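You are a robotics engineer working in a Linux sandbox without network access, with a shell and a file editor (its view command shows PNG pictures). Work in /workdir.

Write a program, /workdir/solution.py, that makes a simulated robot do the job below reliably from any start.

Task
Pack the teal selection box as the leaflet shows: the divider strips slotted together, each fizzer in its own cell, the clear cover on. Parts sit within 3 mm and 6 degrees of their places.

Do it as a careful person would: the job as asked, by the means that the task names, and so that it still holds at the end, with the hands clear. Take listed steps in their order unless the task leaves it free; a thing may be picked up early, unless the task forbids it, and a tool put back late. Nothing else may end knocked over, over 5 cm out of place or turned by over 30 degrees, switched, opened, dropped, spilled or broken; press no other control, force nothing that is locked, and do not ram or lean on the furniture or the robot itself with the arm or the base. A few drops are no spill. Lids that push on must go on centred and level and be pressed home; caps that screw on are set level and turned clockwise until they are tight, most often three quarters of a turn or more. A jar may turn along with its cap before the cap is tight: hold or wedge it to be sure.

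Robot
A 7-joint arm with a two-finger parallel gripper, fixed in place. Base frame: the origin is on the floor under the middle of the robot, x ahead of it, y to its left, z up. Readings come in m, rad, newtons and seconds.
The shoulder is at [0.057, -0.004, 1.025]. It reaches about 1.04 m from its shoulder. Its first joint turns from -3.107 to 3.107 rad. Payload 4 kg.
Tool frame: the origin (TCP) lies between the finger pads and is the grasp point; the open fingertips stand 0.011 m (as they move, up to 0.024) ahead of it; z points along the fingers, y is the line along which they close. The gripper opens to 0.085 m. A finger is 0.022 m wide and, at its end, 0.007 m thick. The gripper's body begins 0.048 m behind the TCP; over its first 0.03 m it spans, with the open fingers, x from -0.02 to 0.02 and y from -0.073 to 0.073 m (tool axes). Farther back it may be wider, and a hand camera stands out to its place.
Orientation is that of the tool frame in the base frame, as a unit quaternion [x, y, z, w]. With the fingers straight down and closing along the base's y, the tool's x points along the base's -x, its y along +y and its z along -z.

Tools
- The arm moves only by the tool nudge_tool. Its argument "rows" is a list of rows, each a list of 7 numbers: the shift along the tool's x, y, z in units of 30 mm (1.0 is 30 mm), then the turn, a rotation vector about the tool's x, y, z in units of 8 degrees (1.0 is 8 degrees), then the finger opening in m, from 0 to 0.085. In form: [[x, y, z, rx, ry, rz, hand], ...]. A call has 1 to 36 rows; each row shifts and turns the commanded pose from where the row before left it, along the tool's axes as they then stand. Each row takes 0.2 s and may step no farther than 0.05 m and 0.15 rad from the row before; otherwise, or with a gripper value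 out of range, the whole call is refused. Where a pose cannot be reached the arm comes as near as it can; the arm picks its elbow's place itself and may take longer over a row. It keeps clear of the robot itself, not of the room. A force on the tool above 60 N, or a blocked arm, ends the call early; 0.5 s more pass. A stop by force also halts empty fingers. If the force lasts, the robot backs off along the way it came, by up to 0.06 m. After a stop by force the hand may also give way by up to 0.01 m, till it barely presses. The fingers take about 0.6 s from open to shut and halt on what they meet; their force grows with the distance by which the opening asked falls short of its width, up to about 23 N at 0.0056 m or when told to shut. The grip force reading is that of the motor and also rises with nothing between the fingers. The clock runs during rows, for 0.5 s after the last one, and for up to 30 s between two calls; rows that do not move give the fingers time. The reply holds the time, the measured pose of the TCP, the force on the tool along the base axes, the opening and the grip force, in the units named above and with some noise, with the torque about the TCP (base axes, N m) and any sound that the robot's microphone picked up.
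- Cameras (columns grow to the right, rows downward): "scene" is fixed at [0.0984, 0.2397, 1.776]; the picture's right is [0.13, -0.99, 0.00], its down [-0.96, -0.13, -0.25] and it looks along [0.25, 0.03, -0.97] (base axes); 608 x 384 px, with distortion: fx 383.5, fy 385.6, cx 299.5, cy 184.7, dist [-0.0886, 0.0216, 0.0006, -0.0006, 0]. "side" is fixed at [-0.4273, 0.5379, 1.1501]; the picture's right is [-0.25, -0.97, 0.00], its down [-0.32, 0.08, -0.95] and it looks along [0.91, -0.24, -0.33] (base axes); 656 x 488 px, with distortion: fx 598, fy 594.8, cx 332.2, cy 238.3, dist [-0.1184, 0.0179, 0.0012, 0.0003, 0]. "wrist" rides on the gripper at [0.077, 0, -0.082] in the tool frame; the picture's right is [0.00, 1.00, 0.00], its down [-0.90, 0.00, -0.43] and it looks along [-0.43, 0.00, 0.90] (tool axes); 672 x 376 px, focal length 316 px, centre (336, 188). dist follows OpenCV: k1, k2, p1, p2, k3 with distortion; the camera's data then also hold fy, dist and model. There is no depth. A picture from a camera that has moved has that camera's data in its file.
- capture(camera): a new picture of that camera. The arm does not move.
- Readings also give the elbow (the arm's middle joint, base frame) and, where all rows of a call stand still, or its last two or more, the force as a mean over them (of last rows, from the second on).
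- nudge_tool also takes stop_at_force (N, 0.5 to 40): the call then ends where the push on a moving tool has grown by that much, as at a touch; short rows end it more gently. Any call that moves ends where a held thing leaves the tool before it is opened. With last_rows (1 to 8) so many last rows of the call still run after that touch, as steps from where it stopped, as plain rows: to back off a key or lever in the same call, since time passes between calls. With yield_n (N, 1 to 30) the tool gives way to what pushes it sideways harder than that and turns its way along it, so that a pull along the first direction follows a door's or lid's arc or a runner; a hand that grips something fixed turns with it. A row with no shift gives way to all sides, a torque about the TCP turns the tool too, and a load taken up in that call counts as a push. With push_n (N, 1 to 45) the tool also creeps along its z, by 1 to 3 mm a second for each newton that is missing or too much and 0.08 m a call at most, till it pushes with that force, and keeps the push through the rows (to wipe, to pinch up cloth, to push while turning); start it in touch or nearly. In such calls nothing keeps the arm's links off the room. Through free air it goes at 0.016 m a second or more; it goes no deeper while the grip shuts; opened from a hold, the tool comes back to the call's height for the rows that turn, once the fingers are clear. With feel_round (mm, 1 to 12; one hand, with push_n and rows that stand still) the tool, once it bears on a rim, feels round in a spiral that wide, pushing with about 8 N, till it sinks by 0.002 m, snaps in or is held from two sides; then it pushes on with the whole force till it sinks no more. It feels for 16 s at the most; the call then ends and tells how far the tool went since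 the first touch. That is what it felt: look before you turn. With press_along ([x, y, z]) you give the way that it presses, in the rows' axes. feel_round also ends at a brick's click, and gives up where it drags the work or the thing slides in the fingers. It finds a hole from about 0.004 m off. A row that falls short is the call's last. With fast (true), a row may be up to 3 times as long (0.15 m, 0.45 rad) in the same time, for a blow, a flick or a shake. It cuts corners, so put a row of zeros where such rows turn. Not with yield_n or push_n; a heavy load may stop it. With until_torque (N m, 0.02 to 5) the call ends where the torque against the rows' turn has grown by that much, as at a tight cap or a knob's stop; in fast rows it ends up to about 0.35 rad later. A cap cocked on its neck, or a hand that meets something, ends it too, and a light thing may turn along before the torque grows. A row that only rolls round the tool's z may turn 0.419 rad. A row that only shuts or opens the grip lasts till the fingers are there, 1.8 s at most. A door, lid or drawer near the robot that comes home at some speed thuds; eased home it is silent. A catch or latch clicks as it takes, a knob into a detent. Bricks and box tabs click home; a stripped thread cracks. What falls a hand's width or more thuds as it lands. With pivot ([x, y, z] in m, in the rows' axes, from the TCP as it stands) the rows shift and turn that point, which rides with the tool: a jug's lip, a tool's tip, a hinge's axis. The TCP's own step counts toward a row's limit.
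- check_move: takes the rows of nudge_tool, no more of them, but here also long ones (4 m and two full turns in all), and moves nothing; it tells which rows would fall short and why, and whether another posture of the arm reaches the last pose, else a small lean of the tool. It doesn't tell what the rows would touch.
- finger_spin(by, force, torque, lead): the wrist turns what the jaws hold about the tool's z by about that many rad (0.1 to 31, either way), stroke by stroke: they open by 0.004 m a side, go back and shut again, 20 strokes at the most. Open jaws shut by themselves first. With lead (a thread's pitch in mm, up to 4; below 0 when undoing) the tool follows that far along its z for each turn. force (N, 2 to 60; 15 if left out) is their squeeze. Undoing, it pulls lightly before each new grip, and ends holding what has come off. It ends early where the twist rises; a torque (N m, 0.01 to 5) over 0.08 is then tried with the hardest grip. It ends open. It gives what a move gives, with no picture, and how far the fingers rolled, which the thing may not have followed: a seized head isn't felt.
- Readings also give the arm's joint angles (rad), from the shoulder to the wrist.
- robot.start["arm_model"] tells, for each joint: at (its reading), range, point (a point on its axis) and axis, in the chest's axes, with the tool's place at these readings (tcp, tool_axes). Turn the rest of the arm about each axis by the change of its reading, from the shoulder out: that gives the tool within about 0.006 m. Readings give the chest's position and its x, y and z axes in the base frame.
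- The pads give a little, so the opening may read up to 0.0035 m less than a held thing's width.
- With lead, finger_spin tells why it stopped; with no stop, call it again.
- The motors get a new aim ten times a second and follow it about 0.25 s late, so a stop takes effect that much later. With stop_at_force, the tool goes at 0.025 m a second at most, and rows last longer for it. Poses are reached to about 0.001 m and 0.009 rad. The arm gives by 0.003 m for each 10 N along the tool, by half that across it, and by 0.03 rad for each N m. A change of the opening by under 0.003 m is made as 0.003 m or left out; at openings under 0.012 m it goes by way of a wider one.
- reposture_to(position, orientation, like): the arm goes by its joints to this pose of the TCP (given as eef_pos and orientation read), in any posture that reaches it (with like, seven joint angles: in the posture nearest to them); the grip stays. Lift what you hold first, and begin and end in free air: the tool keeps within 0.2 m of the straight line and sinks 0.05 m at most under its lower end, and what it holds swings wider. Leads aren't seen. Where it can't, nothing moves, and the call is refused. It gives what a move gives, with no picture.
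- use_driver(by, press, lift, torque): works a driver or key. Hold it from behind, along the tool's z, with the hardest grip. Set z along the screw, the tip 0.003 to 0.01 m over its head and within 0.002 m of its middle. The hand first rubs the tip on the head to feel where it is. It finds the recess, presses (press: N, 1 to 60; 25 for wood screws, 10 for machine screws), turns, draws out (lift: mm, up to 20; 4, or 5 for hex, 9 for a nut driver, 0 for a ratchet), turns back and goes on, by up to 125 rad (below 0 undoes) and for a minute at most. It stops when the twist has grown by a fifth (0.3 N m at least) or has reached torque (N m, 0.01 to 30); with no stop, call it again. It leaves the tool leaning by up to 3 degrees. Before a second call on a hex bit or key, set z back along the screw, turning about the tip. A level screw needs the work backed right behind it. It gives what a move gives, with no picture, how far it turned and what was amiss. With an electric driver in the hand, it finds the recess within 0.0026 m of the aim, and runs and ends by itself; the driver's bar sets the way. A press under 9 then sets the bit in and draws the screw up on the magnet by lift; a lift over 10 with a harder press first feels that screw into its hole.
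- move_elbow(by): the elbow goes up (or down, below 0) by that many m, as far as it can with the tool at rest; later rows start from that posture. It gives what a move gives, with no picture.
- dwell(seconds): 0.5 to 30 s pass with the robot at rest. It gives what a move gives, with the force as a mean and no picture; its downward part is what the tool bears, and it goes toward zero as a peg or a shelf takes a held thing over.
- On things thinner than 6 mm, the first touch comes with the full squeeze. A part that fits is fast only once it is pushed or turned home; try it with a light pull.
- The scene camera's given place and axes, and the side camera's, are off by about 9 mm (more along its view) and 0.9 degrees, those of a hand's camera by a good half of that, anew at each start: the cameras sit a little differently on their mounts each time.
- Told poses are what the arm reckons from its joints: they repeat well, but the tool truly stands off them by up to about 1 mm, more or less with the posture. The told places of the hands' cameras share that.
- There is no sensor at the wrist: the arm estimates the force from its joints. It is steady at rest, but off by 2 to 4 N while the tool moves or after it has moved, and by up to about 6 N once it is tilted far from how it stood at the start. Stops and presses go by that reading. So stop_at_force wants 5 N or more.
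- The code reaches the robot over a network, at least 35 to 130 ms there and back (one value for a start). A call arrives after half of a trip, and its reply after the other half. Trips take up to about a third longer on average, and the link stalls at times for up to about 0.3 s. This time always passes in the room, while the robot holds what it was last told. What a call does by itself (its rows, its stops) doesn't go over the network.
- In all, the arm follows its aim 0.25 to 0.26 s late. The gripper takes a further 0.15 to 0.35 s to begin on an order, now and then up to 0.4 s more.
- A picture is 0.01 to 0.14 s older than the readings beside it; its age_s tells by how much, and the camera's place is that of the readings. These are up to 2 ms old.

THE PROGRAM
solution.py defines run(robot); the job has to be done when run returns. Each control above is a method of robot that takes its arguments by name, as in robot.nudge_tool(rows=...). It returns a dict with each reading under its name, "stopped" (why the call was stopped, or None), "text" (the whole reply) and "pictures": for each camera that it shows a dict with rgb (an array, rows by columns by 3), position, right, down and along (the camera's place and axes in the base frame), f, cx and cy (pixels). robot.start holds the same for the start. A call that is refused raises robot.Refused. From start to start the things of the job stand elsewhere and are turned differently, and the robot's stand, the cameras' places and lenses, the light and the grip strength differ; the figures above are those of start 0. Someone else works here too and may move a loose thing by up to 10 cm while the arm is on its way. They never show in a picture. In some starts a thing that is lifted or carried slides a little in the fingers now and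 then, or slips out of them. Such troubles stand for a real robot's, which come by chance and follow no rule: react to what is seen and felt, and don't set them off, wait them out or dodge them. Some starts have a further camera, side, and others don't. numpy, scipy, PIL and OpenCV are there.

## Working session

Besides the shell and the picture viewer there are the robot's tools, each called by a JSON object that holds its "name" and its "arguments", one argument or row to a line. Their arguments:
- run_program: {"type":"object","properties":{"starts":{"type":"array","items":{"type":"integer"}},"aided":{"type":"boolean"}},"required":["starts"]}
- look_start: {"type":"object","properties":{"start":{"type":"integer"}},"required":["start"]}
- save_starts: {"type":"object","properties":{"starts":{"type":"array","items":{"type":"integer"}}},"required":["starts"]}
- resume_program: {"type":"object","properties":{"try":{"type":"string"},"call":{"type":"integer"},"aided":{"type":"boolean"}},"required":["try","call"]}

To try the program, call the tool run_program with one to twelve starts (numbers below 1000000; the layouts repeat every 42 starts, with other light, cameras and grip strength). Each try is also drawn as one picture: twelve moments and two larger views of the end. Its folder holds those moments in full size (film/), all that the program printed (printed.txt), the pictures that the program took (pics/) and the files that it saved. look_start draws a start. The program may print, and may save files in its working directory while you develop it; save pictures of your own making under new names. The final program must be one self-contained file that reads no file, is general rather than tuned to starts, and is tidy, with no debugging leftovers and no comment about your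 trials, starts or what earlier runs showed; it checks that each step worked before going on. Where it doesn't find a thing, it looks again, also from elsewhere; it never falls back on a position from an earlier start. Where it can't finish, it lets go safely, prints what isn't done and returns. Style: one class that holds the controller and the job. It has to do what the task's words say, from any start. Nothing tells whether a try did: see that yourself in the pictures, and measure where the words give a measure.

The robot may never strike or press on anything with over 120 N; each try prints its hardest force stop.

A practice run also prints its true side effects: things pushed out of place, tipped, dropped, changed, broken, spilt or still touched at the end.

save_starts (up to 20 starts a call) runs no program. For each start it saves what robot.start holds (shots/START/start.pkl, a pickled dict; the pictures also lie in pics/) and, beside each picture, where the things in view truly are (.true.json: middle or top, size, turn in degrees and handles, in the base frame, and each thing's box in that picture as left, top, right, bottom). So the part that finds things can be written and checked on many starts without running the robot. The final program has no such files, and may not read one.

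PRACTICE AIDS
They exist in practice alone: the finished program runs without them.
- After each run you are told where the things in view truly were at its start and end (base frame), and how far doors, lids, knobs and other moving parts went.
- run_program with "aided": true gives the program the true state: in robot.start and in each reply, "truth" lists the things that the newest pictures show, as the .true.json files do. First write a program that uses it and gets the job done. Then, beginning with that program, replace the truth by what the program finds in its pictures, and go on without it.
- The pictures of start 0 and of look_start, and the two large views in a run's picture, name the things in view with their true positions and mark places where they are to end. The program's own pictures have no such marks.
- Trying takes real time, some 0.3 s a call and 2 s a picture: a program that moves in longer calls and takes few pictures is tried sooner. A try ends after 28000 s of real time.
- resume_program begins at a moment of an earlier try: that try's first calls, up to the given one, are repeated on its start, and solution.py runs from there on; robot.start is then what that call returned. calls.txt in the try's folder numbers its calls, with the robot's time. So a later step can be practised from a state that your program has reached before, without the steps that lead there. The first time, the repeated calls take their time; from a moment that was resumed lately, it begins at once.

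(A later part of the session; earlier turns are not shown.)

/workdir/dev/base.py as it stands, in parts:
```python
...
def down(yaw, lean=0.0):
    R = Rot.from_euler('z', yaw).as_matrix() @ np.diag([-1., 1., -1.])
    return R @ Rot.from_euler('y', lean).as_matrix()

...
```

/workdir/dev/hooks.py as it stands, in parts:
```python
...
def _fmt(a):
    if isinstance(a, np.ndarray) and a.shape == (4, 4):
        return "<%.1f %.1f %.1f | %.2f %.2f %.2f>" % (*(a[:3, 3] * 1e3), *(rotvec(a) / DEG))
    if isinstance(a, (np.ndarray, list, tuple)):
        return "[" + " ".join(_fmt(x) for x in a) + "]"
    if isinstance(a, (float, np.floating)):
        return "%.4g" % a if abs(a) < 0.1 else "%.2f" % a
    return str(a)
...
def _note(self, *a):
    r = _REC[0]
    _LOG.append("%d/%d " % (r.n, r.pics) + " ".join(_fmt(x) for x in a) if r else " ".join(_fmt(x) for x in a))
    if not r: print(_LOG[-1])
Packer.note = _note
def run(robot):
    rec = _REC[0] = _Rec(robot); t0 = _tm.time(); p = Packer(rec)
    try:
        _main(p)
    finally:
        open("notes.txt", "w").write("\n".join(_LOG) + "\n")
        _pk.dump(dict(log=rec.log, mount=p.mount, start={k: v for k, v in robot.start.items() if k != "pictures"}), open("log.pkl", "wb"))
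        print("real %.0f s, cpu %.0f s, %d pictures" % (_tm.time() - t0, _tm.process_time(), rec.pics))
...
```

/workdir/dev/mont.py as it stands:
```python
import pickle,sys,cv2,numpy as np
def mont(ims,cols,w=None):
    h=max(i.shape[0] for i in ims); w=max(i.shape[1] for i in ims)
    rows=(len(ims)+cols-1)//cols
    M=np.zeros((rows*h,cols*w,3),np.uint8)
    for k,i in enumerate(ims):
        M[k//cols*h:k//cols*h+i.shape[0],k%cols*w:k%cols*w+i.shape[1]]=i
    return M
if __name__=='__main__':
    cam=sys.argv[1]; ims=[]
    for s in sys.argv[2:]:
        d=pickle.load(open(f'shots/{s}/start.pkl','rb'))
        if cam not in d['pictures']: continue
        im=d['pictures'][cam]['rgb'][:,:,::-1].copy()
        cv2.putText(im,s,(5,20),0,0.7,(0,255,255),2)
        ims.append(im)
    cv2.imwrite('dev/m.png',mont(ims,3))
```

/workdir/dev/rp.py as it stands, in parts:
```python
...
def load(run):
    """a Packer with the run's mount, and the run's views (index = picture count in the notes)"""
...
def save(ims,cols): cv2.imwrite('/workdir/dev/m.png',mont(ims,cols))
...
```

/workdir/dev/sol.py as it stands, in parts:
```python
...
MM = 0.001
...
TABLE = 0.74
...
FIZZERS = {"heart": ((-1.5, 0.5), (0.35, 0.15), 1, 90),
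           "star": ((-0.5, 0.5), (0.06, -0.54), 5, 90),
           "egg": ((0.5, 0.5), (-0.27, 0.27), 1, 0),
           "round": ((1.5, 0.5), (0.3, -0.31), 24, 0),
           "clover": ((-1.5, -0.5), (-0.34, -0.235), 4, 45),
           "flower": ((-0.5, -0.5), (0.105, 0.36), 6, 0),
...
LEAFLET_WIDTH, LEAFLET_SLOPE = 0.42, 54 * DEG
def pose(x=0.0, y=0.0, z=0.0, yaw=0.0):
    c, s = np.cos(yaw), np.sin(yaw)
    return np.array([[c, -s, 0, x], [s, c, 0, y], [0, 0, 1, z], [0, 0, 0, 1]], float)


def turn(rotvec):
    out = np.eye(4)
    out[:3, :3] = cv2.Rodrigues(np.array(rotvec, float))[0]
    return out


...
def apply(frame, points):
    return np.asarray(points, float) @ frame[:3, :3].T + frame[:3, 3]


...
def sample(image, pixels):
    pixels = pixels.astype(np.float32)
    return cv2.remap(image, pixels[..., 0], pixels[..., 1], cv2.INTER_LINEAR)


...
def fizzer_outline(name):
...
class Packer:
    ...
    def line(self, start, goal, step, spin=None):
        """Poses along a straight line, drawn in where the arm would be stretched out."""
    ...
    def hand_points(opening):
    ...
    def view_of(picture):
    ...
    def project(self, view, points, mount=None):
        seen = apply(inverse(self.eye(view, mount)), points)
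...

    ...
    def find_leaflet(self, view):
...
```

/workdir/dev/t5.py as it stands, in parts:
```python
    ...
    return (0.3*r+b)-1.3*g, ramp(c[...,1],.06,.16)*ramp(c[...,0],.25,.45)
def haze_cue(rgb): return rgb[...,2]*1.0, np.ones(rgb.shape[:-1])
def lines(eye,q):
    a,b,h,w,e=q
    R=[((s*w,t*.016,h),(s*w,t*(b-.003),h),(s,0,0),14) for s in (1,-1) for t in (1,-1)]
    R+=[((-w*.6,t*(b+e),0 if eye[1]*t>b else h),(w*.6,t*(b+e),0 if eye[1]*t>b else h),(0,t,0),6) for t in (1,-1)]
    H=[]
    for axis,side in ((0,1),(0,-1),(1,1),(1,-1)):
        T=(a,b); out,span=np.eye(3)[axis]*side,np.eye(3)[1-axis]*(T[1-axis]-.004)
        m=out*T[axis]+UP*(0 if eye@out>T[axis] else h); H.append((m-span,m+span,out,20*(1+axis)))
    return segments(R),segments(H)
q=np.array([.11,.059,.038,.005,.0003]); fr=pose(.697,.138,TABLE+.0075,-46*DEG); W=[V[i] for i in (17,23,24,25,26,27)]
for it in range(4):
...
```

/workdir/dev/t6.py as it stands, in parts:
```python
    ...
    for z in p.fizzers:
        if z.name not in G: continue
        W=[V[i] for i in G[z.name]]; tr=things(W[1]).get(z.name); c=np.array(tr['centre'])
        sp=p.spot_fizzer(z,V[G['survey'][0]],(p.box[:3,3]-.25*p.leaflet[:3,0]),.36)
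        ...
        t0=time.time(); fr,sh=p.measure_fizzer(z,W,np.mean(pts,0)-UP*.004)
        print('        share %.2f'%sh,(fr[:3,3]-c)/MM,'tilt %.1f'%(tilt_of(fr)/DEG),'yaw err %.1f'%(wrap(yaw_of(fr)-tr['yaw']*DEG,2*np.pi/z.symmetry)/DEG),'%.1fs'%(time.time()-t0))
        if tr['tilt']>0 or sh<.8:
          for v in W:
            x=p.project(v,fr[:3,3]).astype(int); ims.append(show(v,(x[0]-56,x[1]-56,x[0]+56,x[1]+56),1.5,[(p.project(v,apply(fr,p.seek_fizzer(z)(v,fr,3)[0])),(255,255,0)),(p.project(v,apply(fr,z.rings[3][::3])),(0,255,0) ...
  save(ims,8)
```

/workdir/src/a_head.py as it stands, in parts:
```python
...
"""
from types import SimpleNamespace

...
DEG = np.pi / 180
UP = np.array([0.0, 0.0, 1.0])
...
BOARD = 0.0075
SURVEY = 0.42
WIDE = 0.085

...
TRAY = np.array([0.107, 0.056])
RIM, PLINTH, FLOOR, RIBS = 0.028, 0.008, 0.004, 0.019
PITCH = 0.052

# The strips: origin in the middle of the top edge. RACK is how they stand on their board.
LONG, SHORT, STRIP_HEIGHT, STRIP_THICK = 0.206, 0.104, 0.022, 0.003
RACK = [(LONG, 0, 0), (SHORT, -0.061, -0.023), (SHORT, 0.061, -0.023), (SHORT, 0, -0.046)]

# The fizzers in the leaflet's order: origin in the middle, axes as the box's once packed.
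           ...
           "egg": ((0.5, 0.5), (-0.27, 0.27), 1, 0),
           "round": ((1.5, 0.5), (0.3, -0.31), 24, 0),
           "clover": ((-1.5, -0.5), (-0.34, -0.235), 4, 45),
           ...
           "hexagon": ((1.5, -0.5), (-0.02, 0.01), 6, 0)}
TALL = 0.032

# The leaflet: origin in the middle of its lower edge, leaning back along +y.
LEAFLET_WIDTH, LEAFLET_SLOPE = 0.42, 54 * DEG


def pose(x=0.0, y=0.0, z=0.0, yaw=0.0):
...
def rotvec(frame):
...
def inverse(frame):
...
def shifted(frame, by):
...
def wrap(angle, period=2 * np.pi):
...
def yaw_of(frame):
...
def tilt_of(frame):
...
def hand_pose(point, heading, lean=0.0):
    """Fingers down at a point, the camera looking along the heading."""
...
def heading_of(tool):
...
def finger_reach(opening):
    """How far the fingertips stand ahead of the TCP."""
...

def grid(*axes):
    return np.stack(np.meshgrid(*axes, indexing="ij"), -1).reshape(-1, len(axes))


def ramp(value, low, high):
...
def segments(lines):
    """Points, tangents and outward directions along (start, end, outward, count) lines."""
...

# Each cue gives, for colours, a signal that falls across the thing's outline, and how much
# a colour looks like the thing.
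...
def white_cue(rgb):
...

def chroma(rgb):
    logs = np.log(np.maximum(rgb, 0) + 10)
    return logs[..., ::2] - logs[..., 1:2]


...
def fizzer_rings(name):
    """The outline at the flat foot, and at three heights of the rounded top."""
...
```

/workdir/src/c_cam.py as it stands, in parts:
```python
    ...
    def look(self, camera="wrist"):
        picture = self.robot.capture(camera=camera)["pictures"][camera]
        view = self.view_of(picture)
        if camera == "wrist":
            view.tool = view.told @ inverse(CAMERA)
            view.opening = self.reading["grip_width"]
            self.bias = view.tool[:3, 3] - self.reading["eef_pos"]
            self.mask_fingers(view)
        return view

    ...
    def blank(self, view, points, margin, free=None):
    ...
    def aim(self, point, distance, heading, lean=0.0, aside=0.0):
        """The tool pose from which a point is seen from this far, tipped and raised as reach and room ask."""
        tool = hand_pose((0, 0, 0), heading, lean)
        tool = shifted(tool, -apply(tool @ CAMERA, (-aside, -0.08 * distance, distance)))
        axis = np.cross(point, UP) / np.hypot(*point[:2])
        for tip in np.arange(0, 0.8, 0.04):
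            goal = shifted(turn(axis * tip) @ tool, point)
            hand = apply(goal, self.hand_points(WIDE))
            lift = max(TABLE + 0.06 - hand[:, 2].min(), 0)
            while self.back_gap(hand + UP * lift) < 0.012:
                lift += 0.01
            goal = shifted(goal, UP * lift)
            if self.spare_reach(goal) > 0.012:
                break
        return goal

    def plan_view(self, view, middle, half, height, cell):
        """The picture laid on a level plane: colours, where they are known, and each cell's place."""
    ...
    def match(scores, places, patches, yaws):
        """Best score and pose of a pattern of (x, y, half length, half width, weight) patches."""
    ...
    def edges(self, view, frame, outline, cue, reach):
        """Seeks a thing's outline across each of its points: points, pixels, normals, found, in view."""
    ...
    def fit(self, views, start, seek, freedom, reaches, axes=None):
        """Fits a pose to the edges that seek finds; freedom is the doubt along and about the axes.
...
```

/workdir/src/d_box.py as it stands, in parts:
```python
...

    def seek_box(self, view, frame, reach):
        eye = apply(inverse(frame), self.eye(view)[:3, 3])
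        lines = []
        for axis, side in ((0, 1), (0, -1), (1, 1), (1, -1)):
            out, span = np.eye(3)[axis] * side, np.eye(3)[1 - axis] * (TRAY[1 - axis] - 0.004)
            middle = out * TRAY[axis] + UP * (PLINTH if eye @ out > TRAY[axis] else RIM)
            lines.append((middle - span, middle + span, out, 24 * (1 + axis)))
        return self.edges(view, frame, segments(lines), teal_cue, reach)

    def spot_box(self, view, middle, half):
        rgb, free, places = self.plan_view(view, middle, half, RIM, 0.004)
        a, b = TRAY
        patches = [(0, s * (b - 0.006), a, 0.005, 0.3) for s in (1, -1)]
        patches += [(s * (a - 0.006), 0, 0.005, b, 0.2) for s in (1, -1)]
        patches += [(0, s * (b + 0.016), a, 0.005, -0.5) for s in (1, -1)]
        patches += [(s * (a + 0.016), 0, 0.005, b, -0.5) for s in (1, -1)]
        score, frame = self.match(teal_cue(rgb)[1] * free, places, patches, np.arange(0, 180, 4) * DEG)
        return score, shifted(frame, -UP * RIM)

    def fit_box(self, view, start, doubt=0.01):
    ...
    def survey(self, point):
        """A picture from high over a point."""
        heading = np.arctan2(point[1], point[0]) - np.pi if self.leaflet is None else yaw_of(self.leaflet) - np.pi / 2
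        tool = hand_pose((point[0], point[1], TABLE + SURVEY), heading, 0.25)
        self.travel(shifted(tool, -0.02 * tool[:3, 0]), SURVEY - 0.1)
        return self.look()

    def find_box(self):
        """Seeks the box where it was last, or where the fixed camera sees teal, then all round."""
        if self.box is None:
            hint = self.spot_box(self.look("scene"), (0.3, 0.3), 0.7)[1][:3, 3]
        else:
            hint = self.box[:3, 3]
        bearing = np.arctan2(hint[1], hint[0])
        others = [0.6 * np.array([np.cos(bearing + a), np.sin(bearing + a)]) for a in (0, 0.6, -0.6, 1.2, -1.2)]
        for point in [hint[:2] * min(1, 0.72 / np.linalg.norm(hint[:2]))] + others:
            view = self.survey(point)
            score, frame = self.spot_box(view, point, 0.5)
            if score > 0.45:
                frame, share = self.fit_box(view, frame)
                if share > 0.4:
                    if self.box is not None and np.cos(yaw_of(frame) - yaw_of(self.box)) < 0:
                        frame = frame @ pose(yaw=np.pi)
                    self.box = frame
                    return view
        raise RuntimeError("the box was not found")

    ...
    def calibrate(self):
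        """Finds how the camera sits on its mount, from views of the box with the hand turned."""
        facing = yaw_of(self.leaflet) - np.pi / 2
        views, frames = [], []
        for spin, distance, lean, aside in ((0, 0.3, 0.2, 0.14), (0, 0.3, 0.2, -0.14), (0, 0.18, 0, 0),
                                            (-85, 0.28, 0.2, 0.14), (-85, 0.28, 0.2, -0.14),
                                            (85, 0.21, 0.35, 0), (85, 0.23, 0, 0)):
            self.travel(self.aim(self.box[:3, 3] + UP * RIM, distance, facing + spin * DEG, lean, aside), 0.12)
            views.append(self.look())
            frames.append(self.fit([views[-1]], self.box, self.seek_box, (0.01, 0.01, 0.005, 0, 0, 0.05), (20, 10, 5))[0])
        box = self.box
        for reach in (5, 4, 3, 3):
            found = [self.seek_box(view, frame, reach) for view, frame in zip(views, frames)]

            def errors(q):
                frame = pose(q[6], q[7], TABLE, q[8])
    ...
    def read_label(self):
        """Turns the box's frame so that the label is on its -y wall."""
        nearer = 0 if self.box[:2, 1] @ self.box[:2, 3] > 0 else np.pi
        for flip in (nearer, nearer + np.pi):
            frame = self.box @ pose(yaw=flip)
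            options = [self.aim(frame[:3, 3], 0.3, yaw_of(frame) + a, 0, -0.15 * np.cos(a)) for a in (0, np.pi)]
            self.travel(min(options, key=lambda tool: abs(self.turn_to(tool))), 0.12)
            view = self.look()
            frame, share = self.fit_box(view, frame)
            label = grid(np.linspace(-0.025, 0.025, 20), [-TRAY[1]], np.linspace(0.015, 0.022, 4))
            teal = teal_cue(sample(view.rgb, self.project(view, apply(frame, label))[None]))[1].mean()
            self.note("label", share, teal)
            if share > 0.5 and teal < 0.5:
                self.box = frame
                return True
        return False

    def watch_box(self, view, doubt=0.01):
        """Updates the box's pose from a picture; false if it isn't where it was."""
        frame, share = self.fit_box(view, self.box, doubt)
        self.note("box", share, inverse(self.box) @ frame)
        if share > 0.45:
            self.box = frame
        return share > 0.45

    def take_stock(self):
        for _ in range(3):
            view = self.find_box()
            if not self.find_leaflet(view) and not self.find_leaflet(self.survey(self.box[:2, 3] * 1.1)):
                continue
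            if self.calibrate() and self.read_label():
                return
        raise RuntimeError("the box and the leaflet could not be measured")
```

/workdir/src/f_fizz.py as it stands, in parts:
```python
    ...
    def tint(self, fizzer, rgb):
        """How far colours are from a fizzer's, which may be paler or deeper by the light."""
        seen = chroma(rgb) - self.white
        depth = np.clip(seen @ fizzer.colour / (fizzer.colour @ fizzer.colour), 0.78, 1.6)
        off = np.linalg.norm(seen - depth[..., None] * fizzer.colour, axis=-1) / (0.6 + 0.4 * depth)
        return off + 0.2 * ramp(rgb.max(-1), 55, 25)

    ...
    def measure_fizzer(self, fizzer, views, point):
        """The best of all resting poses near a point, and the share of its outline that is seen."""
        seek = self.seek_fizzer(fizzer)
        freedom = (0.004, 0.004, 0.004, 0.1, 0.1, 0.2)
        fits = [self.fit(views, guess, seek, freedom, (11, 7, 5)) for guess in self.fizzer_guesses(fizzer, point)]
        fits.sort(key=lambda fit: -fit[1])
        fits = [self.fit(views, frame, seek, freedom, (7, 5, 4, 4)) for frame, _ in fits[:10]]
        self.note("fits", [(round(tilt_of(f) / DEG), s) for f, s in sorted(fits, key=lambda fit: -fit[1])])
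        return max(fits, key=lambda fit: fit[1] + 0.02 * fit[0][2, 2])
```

View /workdir/dev/m.png

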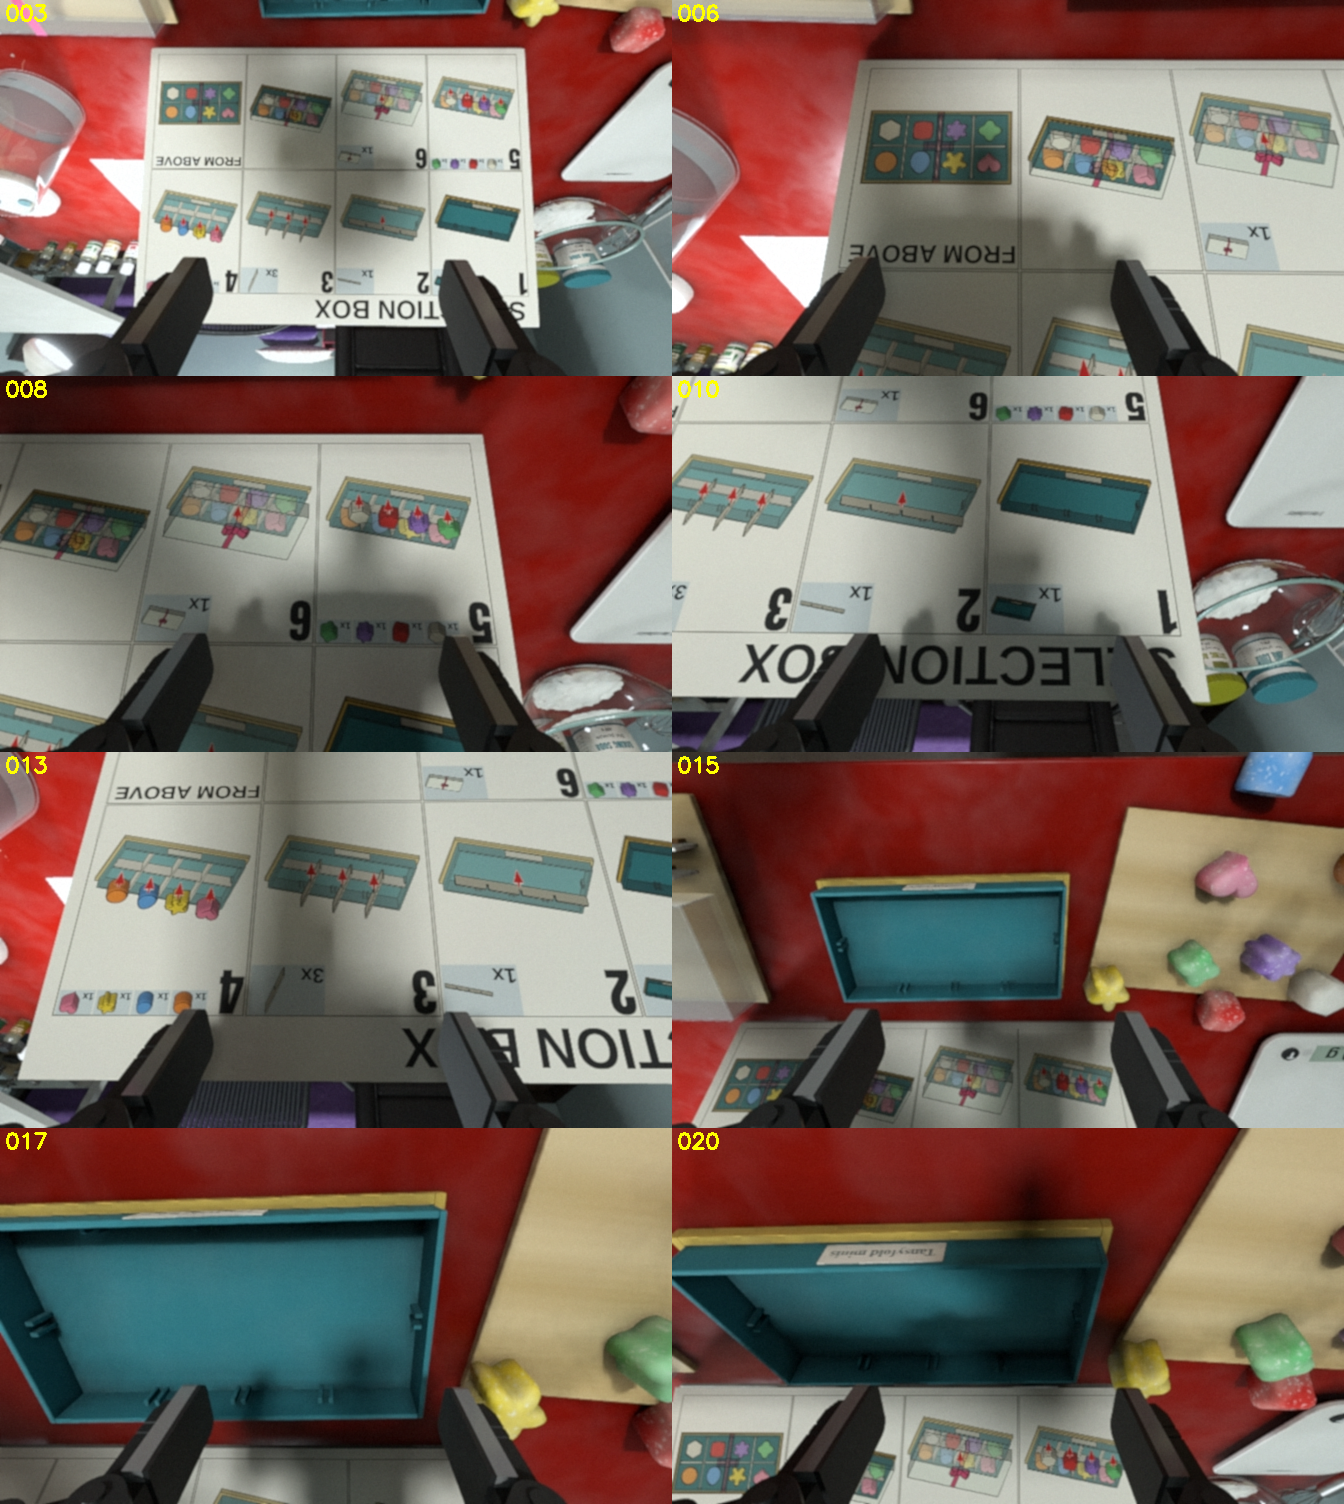

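```bash
cd /workdir/dev; python3 - <<'E'
import cv2,numpy as np
im=cv2.imread('../runs/006_start0/pics/006_wrist.png')
c=im[95:200,180:350]; c=cv2.resize(c,None,fx=8,fy=8,interpolation=cv2.INTER_CUBIC)
cv2.imwrite('m.png',(c*1.4).clip(0,255).astype(np.uint8))
E
```

```text
(no output)
```

View /workdir/dev/m.png

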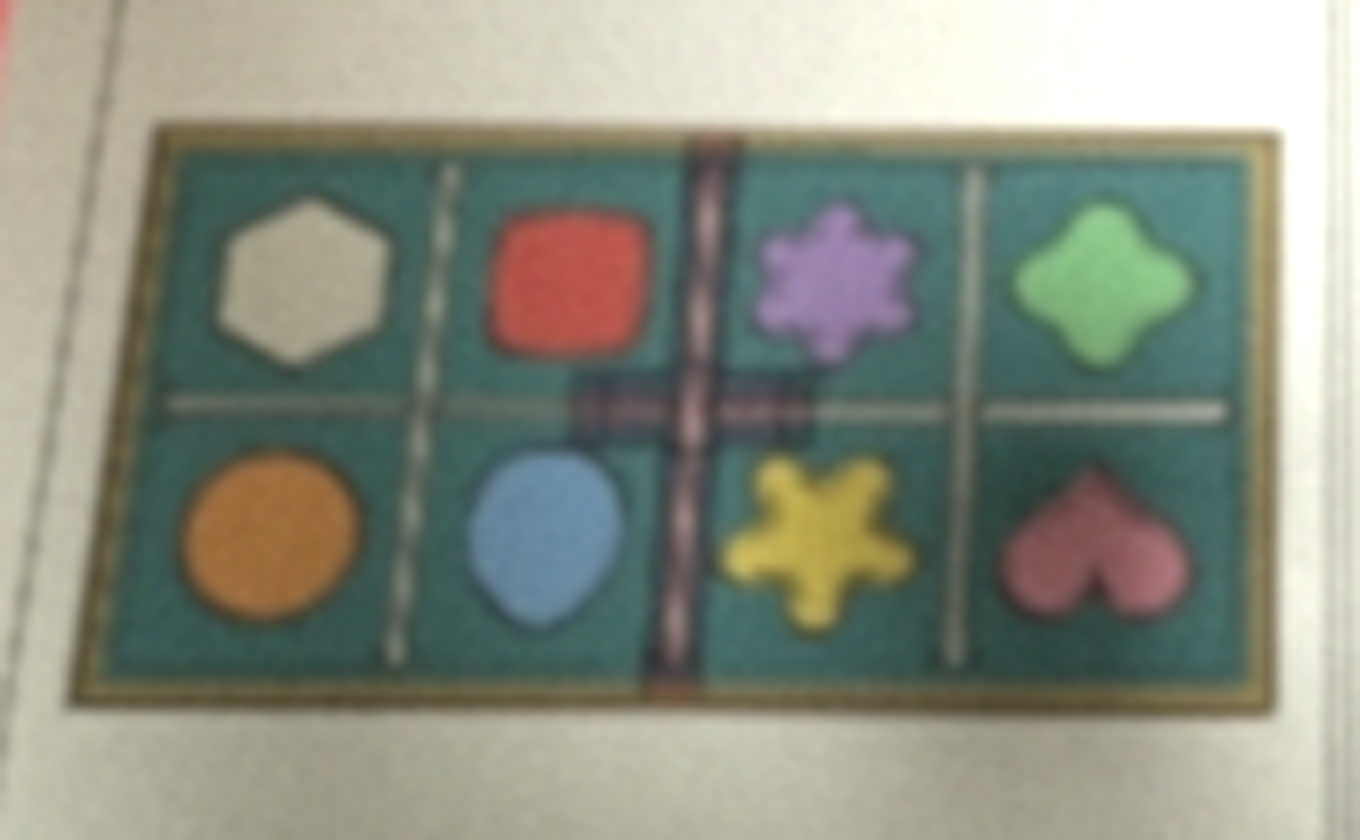

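```bash
cd /workdir/dev; cat > t7.py <<'E'
from rp import *
im=cv2.imread('m.png')
src=np.float32([(1279,133),(158,125),(72,706),(1274,713)]); S=6
dst=np.float32([(-112,-61),(112,-61),(112,61),(-112,61)])*(S,-S)+(700,400)
o=cv2.warpPerspective(im,cv2.getPerspectiveTransform(src,np.float32(dst)),(1400,800))
for n,(c,*_) in FIZZERS.items():
    for x in (fizzer_outline(n)/MM+np.array(c)*(52,53))*(S,-S)+(700,400): cv2.circle(o,tuple(int(round(k)) for k in x),1,(255,255,255),-1)
for x in (-52,0,52): cv2.line(o,(700+x*S,0),(700+x*S,800),(0,255,255))
cv2.line(o,(0,400),(1400,400),(0,255,255))
cv2.imwrite('m2.png',o)
E
python3 t7.py
```

```text
(no output)
```

View /workdir/dev/m2.png

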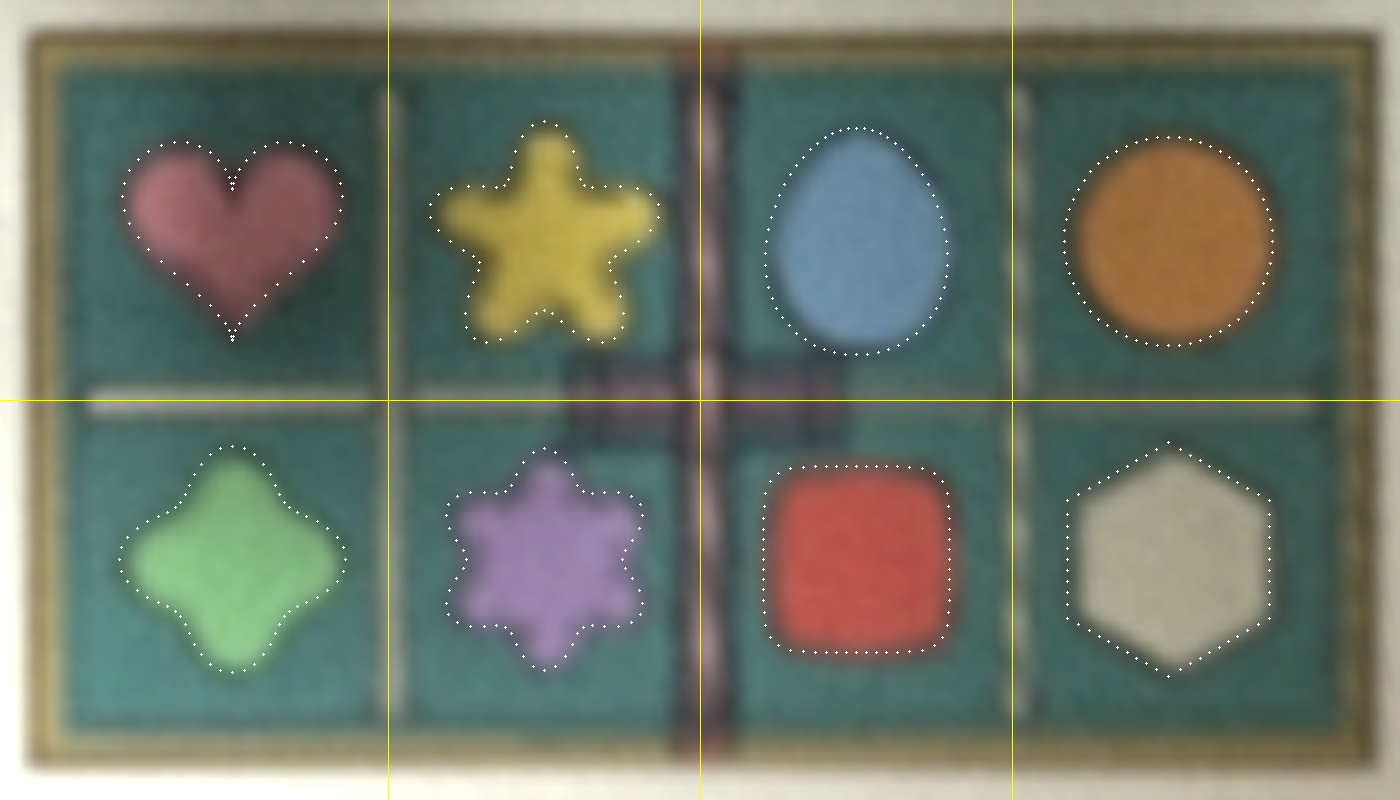

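```bash
cd /workdir/dev; cat > t7.py <<'E'
from rp import *
ims=[]
for s in range(42):
    st=pickle.load(open('../shots/%d/start.pkl'%s,'rb')); p=Packer(NS(start=st)); v=p.view_of(st['pictures']['scene'])
    T={t['name']:t for t in json.load(open('../shots/%d/pics/000_scene.true.json'%s))['things']}
    if s==0: print(list(T))
    c=T['selection box']['centre']; p.box=pose(c[0],c[1],TABLE)
    ok=p.find_leaflet(v)
    if not ok: ims.append(np.zeros((130,220,3),np.uint8)); continue
    X,Y=np.meshgrid(np.linspace(.07,.23,220),np.linspace(.105,.01,130))
    ims.append(sample(v.rgb,p.project(v,apply(p.leaflet@turn([LEAFLET_SLOPE,0,0]),np.stack([X,Y,X*0],-1))))[:,:,::-1].astype(np.uint8))
save(ims,6)
E
python3 t7.py
```

```text
['selection box', 'long divider strip', 'selection box cover', 'short divider strip', 'heart fizzer', 'star fizzer', 'egg fizzer', 'round fizzer', 'clover fizzer', 'flower fizzer', 'square fizzer', 'hexagon fizzer', 'strip and cover board']
```

View /workdir/dev/m.png

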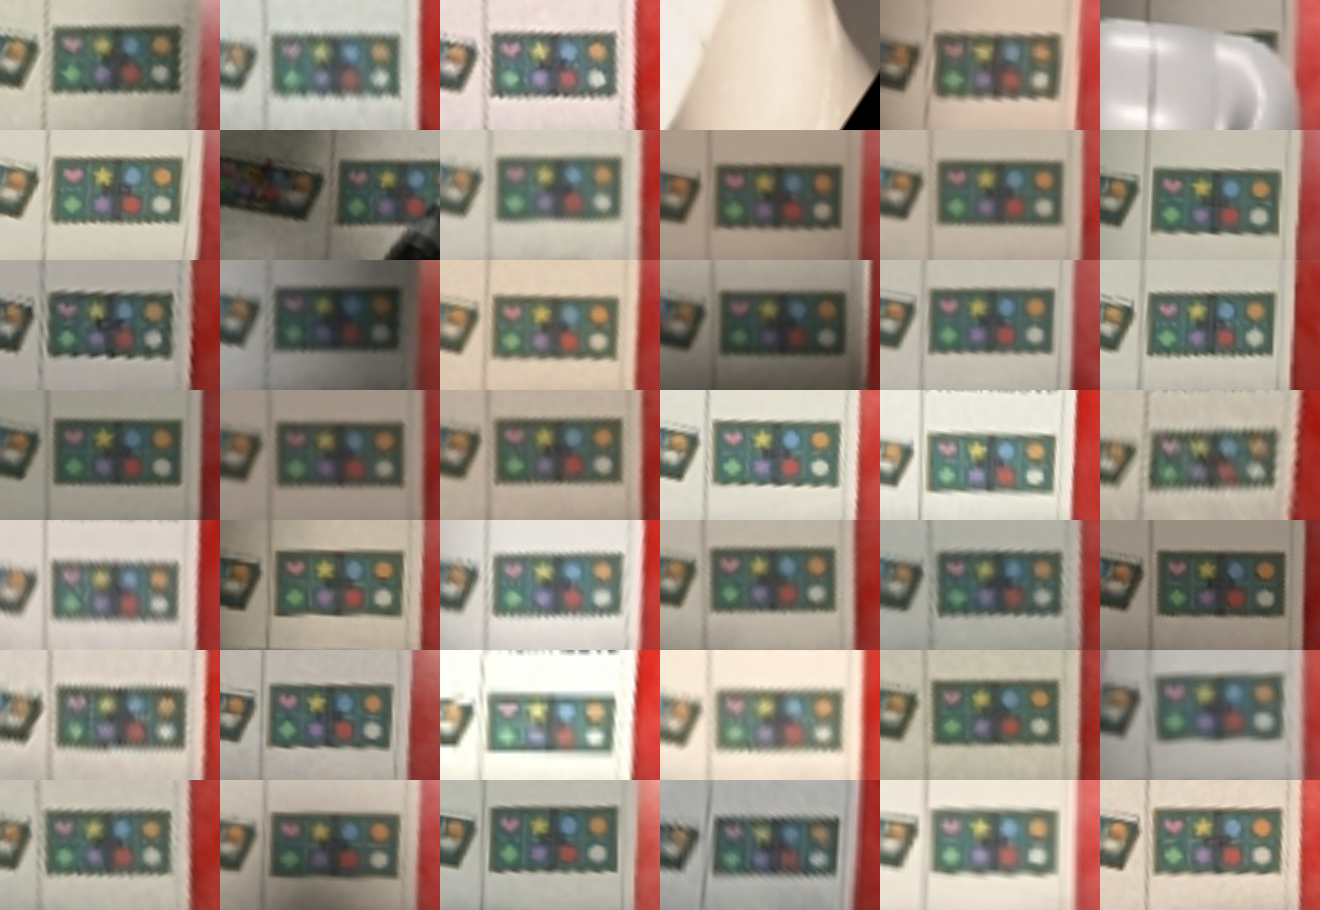

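```bash
cd /workdir; cp -r src src_old1; python3 - <<'E'
import re
a=open('src/a_head.py').read()
a=a.replace('''SURVEY = 0.42
''','''CLEAR = 0.068
SURVEY = 0.42
''')
a=a.replace('''RIM, PLINTH, FLOOR, RIBS = 0.028, 0.008, 0.004, 0.019
PITCH = 0.052
''','''RIM, PLINTH, FLOOR = 0.028, 0.008, 0.004
PITCH = np.array([0.052, 0.053])
''')
a=a.replace('''# The strips: origin in the middle of the top edge. RACK is how they stand on their board.
LONG, SHORT, STRIP_HEIGHT, STRIP_THICK = 0.206, 0.104, 0.022, 0.003
RACK = [(LONG, 0, 0), (SHORT, -0.061, -0.023), (SHORT, 0.061, -0.023), (SHORT, 0, -0.046)]
''','''# The strips in the leaflet's order: origin in the middle of the top edge.
# Their length, where they stand in the rack, and their place in the box (x, turn in degrees).
LONG, SHORT, STRIP_HEIGHT, STRIP_THICK = 0.206, 0.104, 0.022, 0.003
STRIPS = {"long strip": (LONG, (0, 0), (0, 0)),
          "middle strip": (SHORT, (-0.061, -0.023), (0, 90)),
          "left strip": (SHORT, (0.061, -0.023), (-PITCH[0], 90)),
          "right strip": (SHORT, (0, -0.046), (PITCH[0], 90))}
''')
a=a.replace('"round": ((1.5, 0.5), (0.3, -0.31), 24, 0)','"round": ((1.5, 0.5), (0.3, -0.31), 12, 0)')
a=a.replace('''TALL = 0.032
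''','''TALL = 0.032

# The cover: origin in the middle of its lower edge, with a ribbon across and a bow on top.
COVER = np.array([0.11, 0.059])
COVER_HEIGHT, RIBBON, BOW = 0.0352, 0.005, 0.018
''')
a=a.replace('''def grid(*axes):''','''def hand_blocks(opening):
    """The hand as blocks in the tool frame, each by two opposite corners."""
    tip, half = finger_reach(opening), opening / 2
    side = np.array([[(-0.011, half, tip - 0.036), (0.011, half + 0.007, tip)],
                     [(-0.013, 0, -0.048), (0.013, half + 0.022, tip - 0.04)],
                     [(-0.02, 0, -0.078), (0.02, 0.06 + 0.3 * half, -0.048)],
                     [(-0.058, 0, -0.11), (0.1, 0.02, -0.075)],
                     [(0.04, 0, -0.15), (0.09, 0.045, -0.13)],
                     [(-0.04, 0, -0.2), (0.04, 0.04, -0.09)],
                     [(-0.04, 0, -0.32), (0.04, 0.04, -0.26)]])
    return np.sort(np.vstack([side, side * [1, -1, 1]]), axis=1)


def corners(blocks):
    return np.asarray(blocks)[..., grid(*[(0, 1)] * 3), (0, 1, 2)].reshape(-1, 3)


def gap(points, frame, blocks):
    """The least distance from points to blocks that are given in a frame; below zero inside."""
    local, blocks = apply(inverse(frame), points)[:, None], np.reshape(blocks, (-1, 2, 3))
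    beyond = np.maximum(blocks[:, 0] - local, local - blocks[:, 1])
    return (np.linalg.norm(np.maximum(beyond, 0), axis=2) + np.minimum(beyond.max(2), 0)).min()


def grid(*axes):''')
a=a.replace('''def chroma(rgb):''','''def haze_cue(rgb):
    return rgb[..., 2], np.ones(rgb.shape[:-1])


def contrast(rgb):
    """Colours along a line, with shading played down."""
    grey = rgb.mean(-1, keepdims=True)
    return (rgb - 0.67 * grey) * 110 / (grey.mean(-2, keepdims=True) + 30)


def chroma(rgb):''')
a=a.replace('''# Each cue gives''','''def box_sides(half, low, high, eye, axes=(0, 1)):
    """The lines that bound a block as seen from a point: the foot of near sides, the top of far ones."""
    lines = []
    for axis, side in grid(axes, (1, -1)):
        out, span = np.eye(3)[axis] * side, np.eye(3)[1 - axis] * max(half[1 - axis] - 0.004, 0.0007)
        middle = out * half[axis] + UP * (low if eye @ out > half[axis] else high)
        lines.append((middle - span, middle + span, out, 6 + int(half[1 - axis] / 0.0026)))
    return segments(lines)


# Each cue gives''')
open('src/a_head.py','w').write(a)
E
cat > src/b_arm.py <<'E'


class Packer:
    def __init__(self, robot):
        self.robot = robot
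        self.reading = robot.start
        self.opening = WIDE
        model = robot.start["arm_model"]
        joints = np.array(model["point"])
        self.shoulder = np.r_[joints[0, :2], joints[1, 2]] + robot.start["chest position"]
        self.arm_length = np.linalg.norm(joints[[3, 5]] - joints[[1, 3]], axis=1).sum()
        self.hand_length = np.linalg.norm(joints[5] - model["tcp"])

        self.mount, self.bias, self.white = np.zeros(6), np.zeros(3), np.zeros(2)
        self.box = self.leaflet = None
        self.part = self.held = None
        self.strips = [self.new_part(name, corners([(-length / 2, -STRIP_THICK / 2, -STRIP_HEIGHT), (length / 2, STRIP_THICK / 2, 0)]),
                                     pose(x, 0, FLOOR + STRIP_HEIGHT, yaw * DEG), 2, self.seek_strip,
                                     (0.003, 0.001, 0, 0, 0, 0.01), length=length, rack=rack)
                       for name, (length, rack, (x, yaw)) in STRIPS.items()]
        self.fizzers = [self.new_part(name + " fizzer", fizzer_rings(name).reshape(-1, 3),
                                      pose(*PITCH * cell, FLOOR + TALL / 2), symmetry, self.seek_fizzer,
                                      (0.002, 0.0003, 0.002, 0.005, 0.05, 0.02),
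                                      shape=name, colour=np.array(colour), closing=closing * DEG, spot=None)
                        for name, (cell, colour, symmetry, closing) in FIZZERS.items()]
        self.cover = self.new_part("cover", corners([(*-COVER, 0), (*COVER, COVER_HEIGHT)]), pose(z=PLINTH), 2,
                                   self.seek_cover, (0.002, 0.001, 0.002, 0.01, 0.03, 0.02))

    @staticmethod
    def new_part(name, points, place, symmetry, seek, play, **more):
        """A part: its hull, its place in the box, how its outline is sought, and its play in the fingers."""
        turns = [pose(yaw=2 * np.pi * k / symmetry) for k in range(symmetry)]
        return SimpleNamespace(name=name, points=points, place=place, turns=turns, seek=seek, play=play,
                               frame=None, packed=False, **more)

    # ------------------------------------------------------------------ the arm

    @property
    def tool(self):
        out = np.eye(4)
        out[:3, :3] = Rotation.from_quat(self.reading["orientation"]).as_matrix()
        out[:3, 3] = self.reading["eef_pos"] + self.bias
        return out

    def stretch(self, tool):
        """From the shoulder to the wrist."""
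        return apply(tool, (0, 0, -self.hand_length)) - self.shoulder

    def spare_reach(self, tool):
        return self.arm_length - np.linalg.norm(self.stretch(tool))

    def winding(self, tool):
        """How far the hand is turned from the middle of the wrist's range."""
        stretch = self.stretch(tool)
        return wrap(heading_of(tool) - np.arctan2(stretch[1], stretch[0]) + np.pi)

    def strain(self, tool):
        """A cost that grows as a pose nears the ends of the arm's reach or of the wrist's range."""
        spare, winding = min(self.spare_reach(tool), self.spare_reach(shifted(tool, UP * 0.04))), abs(self.winding(tool))
        return (0.3 * winding + 3 * ramp(winding, 140 * DEG, np.pi) + 2 * ramp(spare, 0.02, 0.008)
                + 1000 * max(0.008 - spare, 0) + 50 * max(spare - 0.36, 0))

    def back_gap(self, points):
        """How far points are from the leaflet and from the things that stand beside it."""
        if self.leaflet is None:
            return np.inf
        half = LEAFLET_WIDTH / 2
        return min(gap(points, self.leaflet @ turn([LEAFLET_SLOPE, 0, 0]), [(-half, 0, -0.04), (half, 0.33, 0)]),
                   gap(points, self.leaflet, [(0.33, 0.01, -0.1), (0.8, 0.4, 0.15), (-0.8, 0.01, -0.1), (-0.33, 0.4, 0.02)]))

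    def crowding(self, tool, opening, part):
        """A cost that grows as the hand comes near anything but this part."""
        blocks = hand_blocks(opening)
        hand = apply(tool, corners(blocks))
        below = min(hand[:, 2].min() - TABLE - BOARD, gap(hand, self.box, [(*-TRAY, 0), (*TRAY, RIM)]))
        beside = min([self.back_gap(hand)] + [gap([other.spot], tool, blocks) - 0.021 for other in self.fizzers
                                              if other is not part and other.spot is not None])
        return 3000 * max(0.0008 - below, 0) + 2000 * max(0.001 - beside, 0) + 2 * ramp(beside, 0.008, 0.001)

    def turn_to(self, goal):
        """The turn about the vertical that takes the hand to a pose within the wrist's range."""
        tool, roll = self.tool, self.reading["joint angles"][6]
        short = wrap(heading_of(goal) - heading_of(tool))
        end = roll + wrap(self.winding(tool) - roll) + short
        end += wrap(self.winding(goal) - end)
        return short - 2 * np.pi * np.sign(end) if abs(end) > 200 * DEG and abs(short) > 30 * DEG else short

    def line(self, start, goal, step, spin=None):
        """Poses along a straight line, drawn in where the arm would be stretched out."""
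        spin = wrap(heading_of(goal) - heading_of(start)) if spin is None else spin
        rest = rotvec(inverse(pose(yaw=spin) @ start) @ goal)
        shift = goal[:3, 3] - start[:3, 3]
        count = int(max(np.linalg.norm(shift) / step, (abs(spin) + np.linalg.norm(rest)) / 0.14)) + 1
        way = []
        for share in np.arange(1, count + 1) / count:
            now = pose(yaw=spin * share) @ start @ turn(rest * share)
            now[:3, 3] = start[:3, 3] + shift * share
            way.append(shifted(now, self.stretch(now) * (1.5, 1.5, 0) * min(self.spare_reach(now) - 0.005, 0)))
        return way

    def follow(self, way, **options):
        """Takes the tool through these poses; false if it was stopped or fell short."""
        for first in range(0, len(way), 30):
            rows, last = [], self.tool
            for now in way[first:first + 30]:
                delta = inverse(last) @ now
                count = int(max(np.linalg.norm(delta[:3, 3]) / 0.049, np.linalg.norm(rotvec(delta)) / 0.149)) + 1
                rows += [[*(delta[:3, 3] / 0.03 / count), *(rotvec(delta) / (8 * DEG) / count), self.opening]] * count
                last = now
            self.reading = self.robot.nudge_tool(rows=np.array(rows[:36], float).tolist(), **options)
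            error = inverse(last) @ self.tool
            if self.reading["stopped"] or np.linalg.norm(error[:3, 3]) > 0.006 or np.linalg.norm(rotvec(error)) > 0.05:
                self.note("short", error, self.reading["joint angles"])
                return False
        return True

    def move(self, *goals, step=0.02, **options):
        way = [self.tool]
        for goal in goals:
            way += self.line(way[-1], goal, step)
        return self.follow(way[1:], **options)

    def travel(self, goal, step=0.035):
        """Up until the hand and its load pass over everything, across with the turn that the wrist allows, and down."""
        start, spin = self.tool, self.turn_to(goal)
        points = corners(hand_blocks(self.opening))
        if self.part is not None:
            points = np.vstack([points, apply(self.held, self.part.points)])
        for top in min(start[2, 3], goal[2, 3]) + np.arange(35) * 0.01:
            high, over = (shifted(end, UP * max(top - end[2, 3], 0)) for end in (start, goal))
            way = self.line(high, over, step, spin)
            swept = np.vstack([apply(tool, points) for tool in [high] + way])
            if swept[:, 2].min() > TABLE + CLEAR and self.back_gap(swept) > 0.006:
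                break
        if top > start[2, 3] + MM:
            way = self.line(start, high, step / 2) + way
        if top > goal[2, 3] + MM:
            way += way[-1:] + self.line(over, goal, step / 2)
        return self.follow(way + way[-1:])

    def grip(self, opening):
        self.opening = float(np.clip(opening, 0, WIDE))
        self.reading = self.robot.nudge_tool(rows=[[0] * 6 + [self.opening]] * 2)
        return self.reading["grip_width"]
E
cat > src/e_hold.py <<'E'

    # ------------------------------------------------------------------ taking and carrying a part

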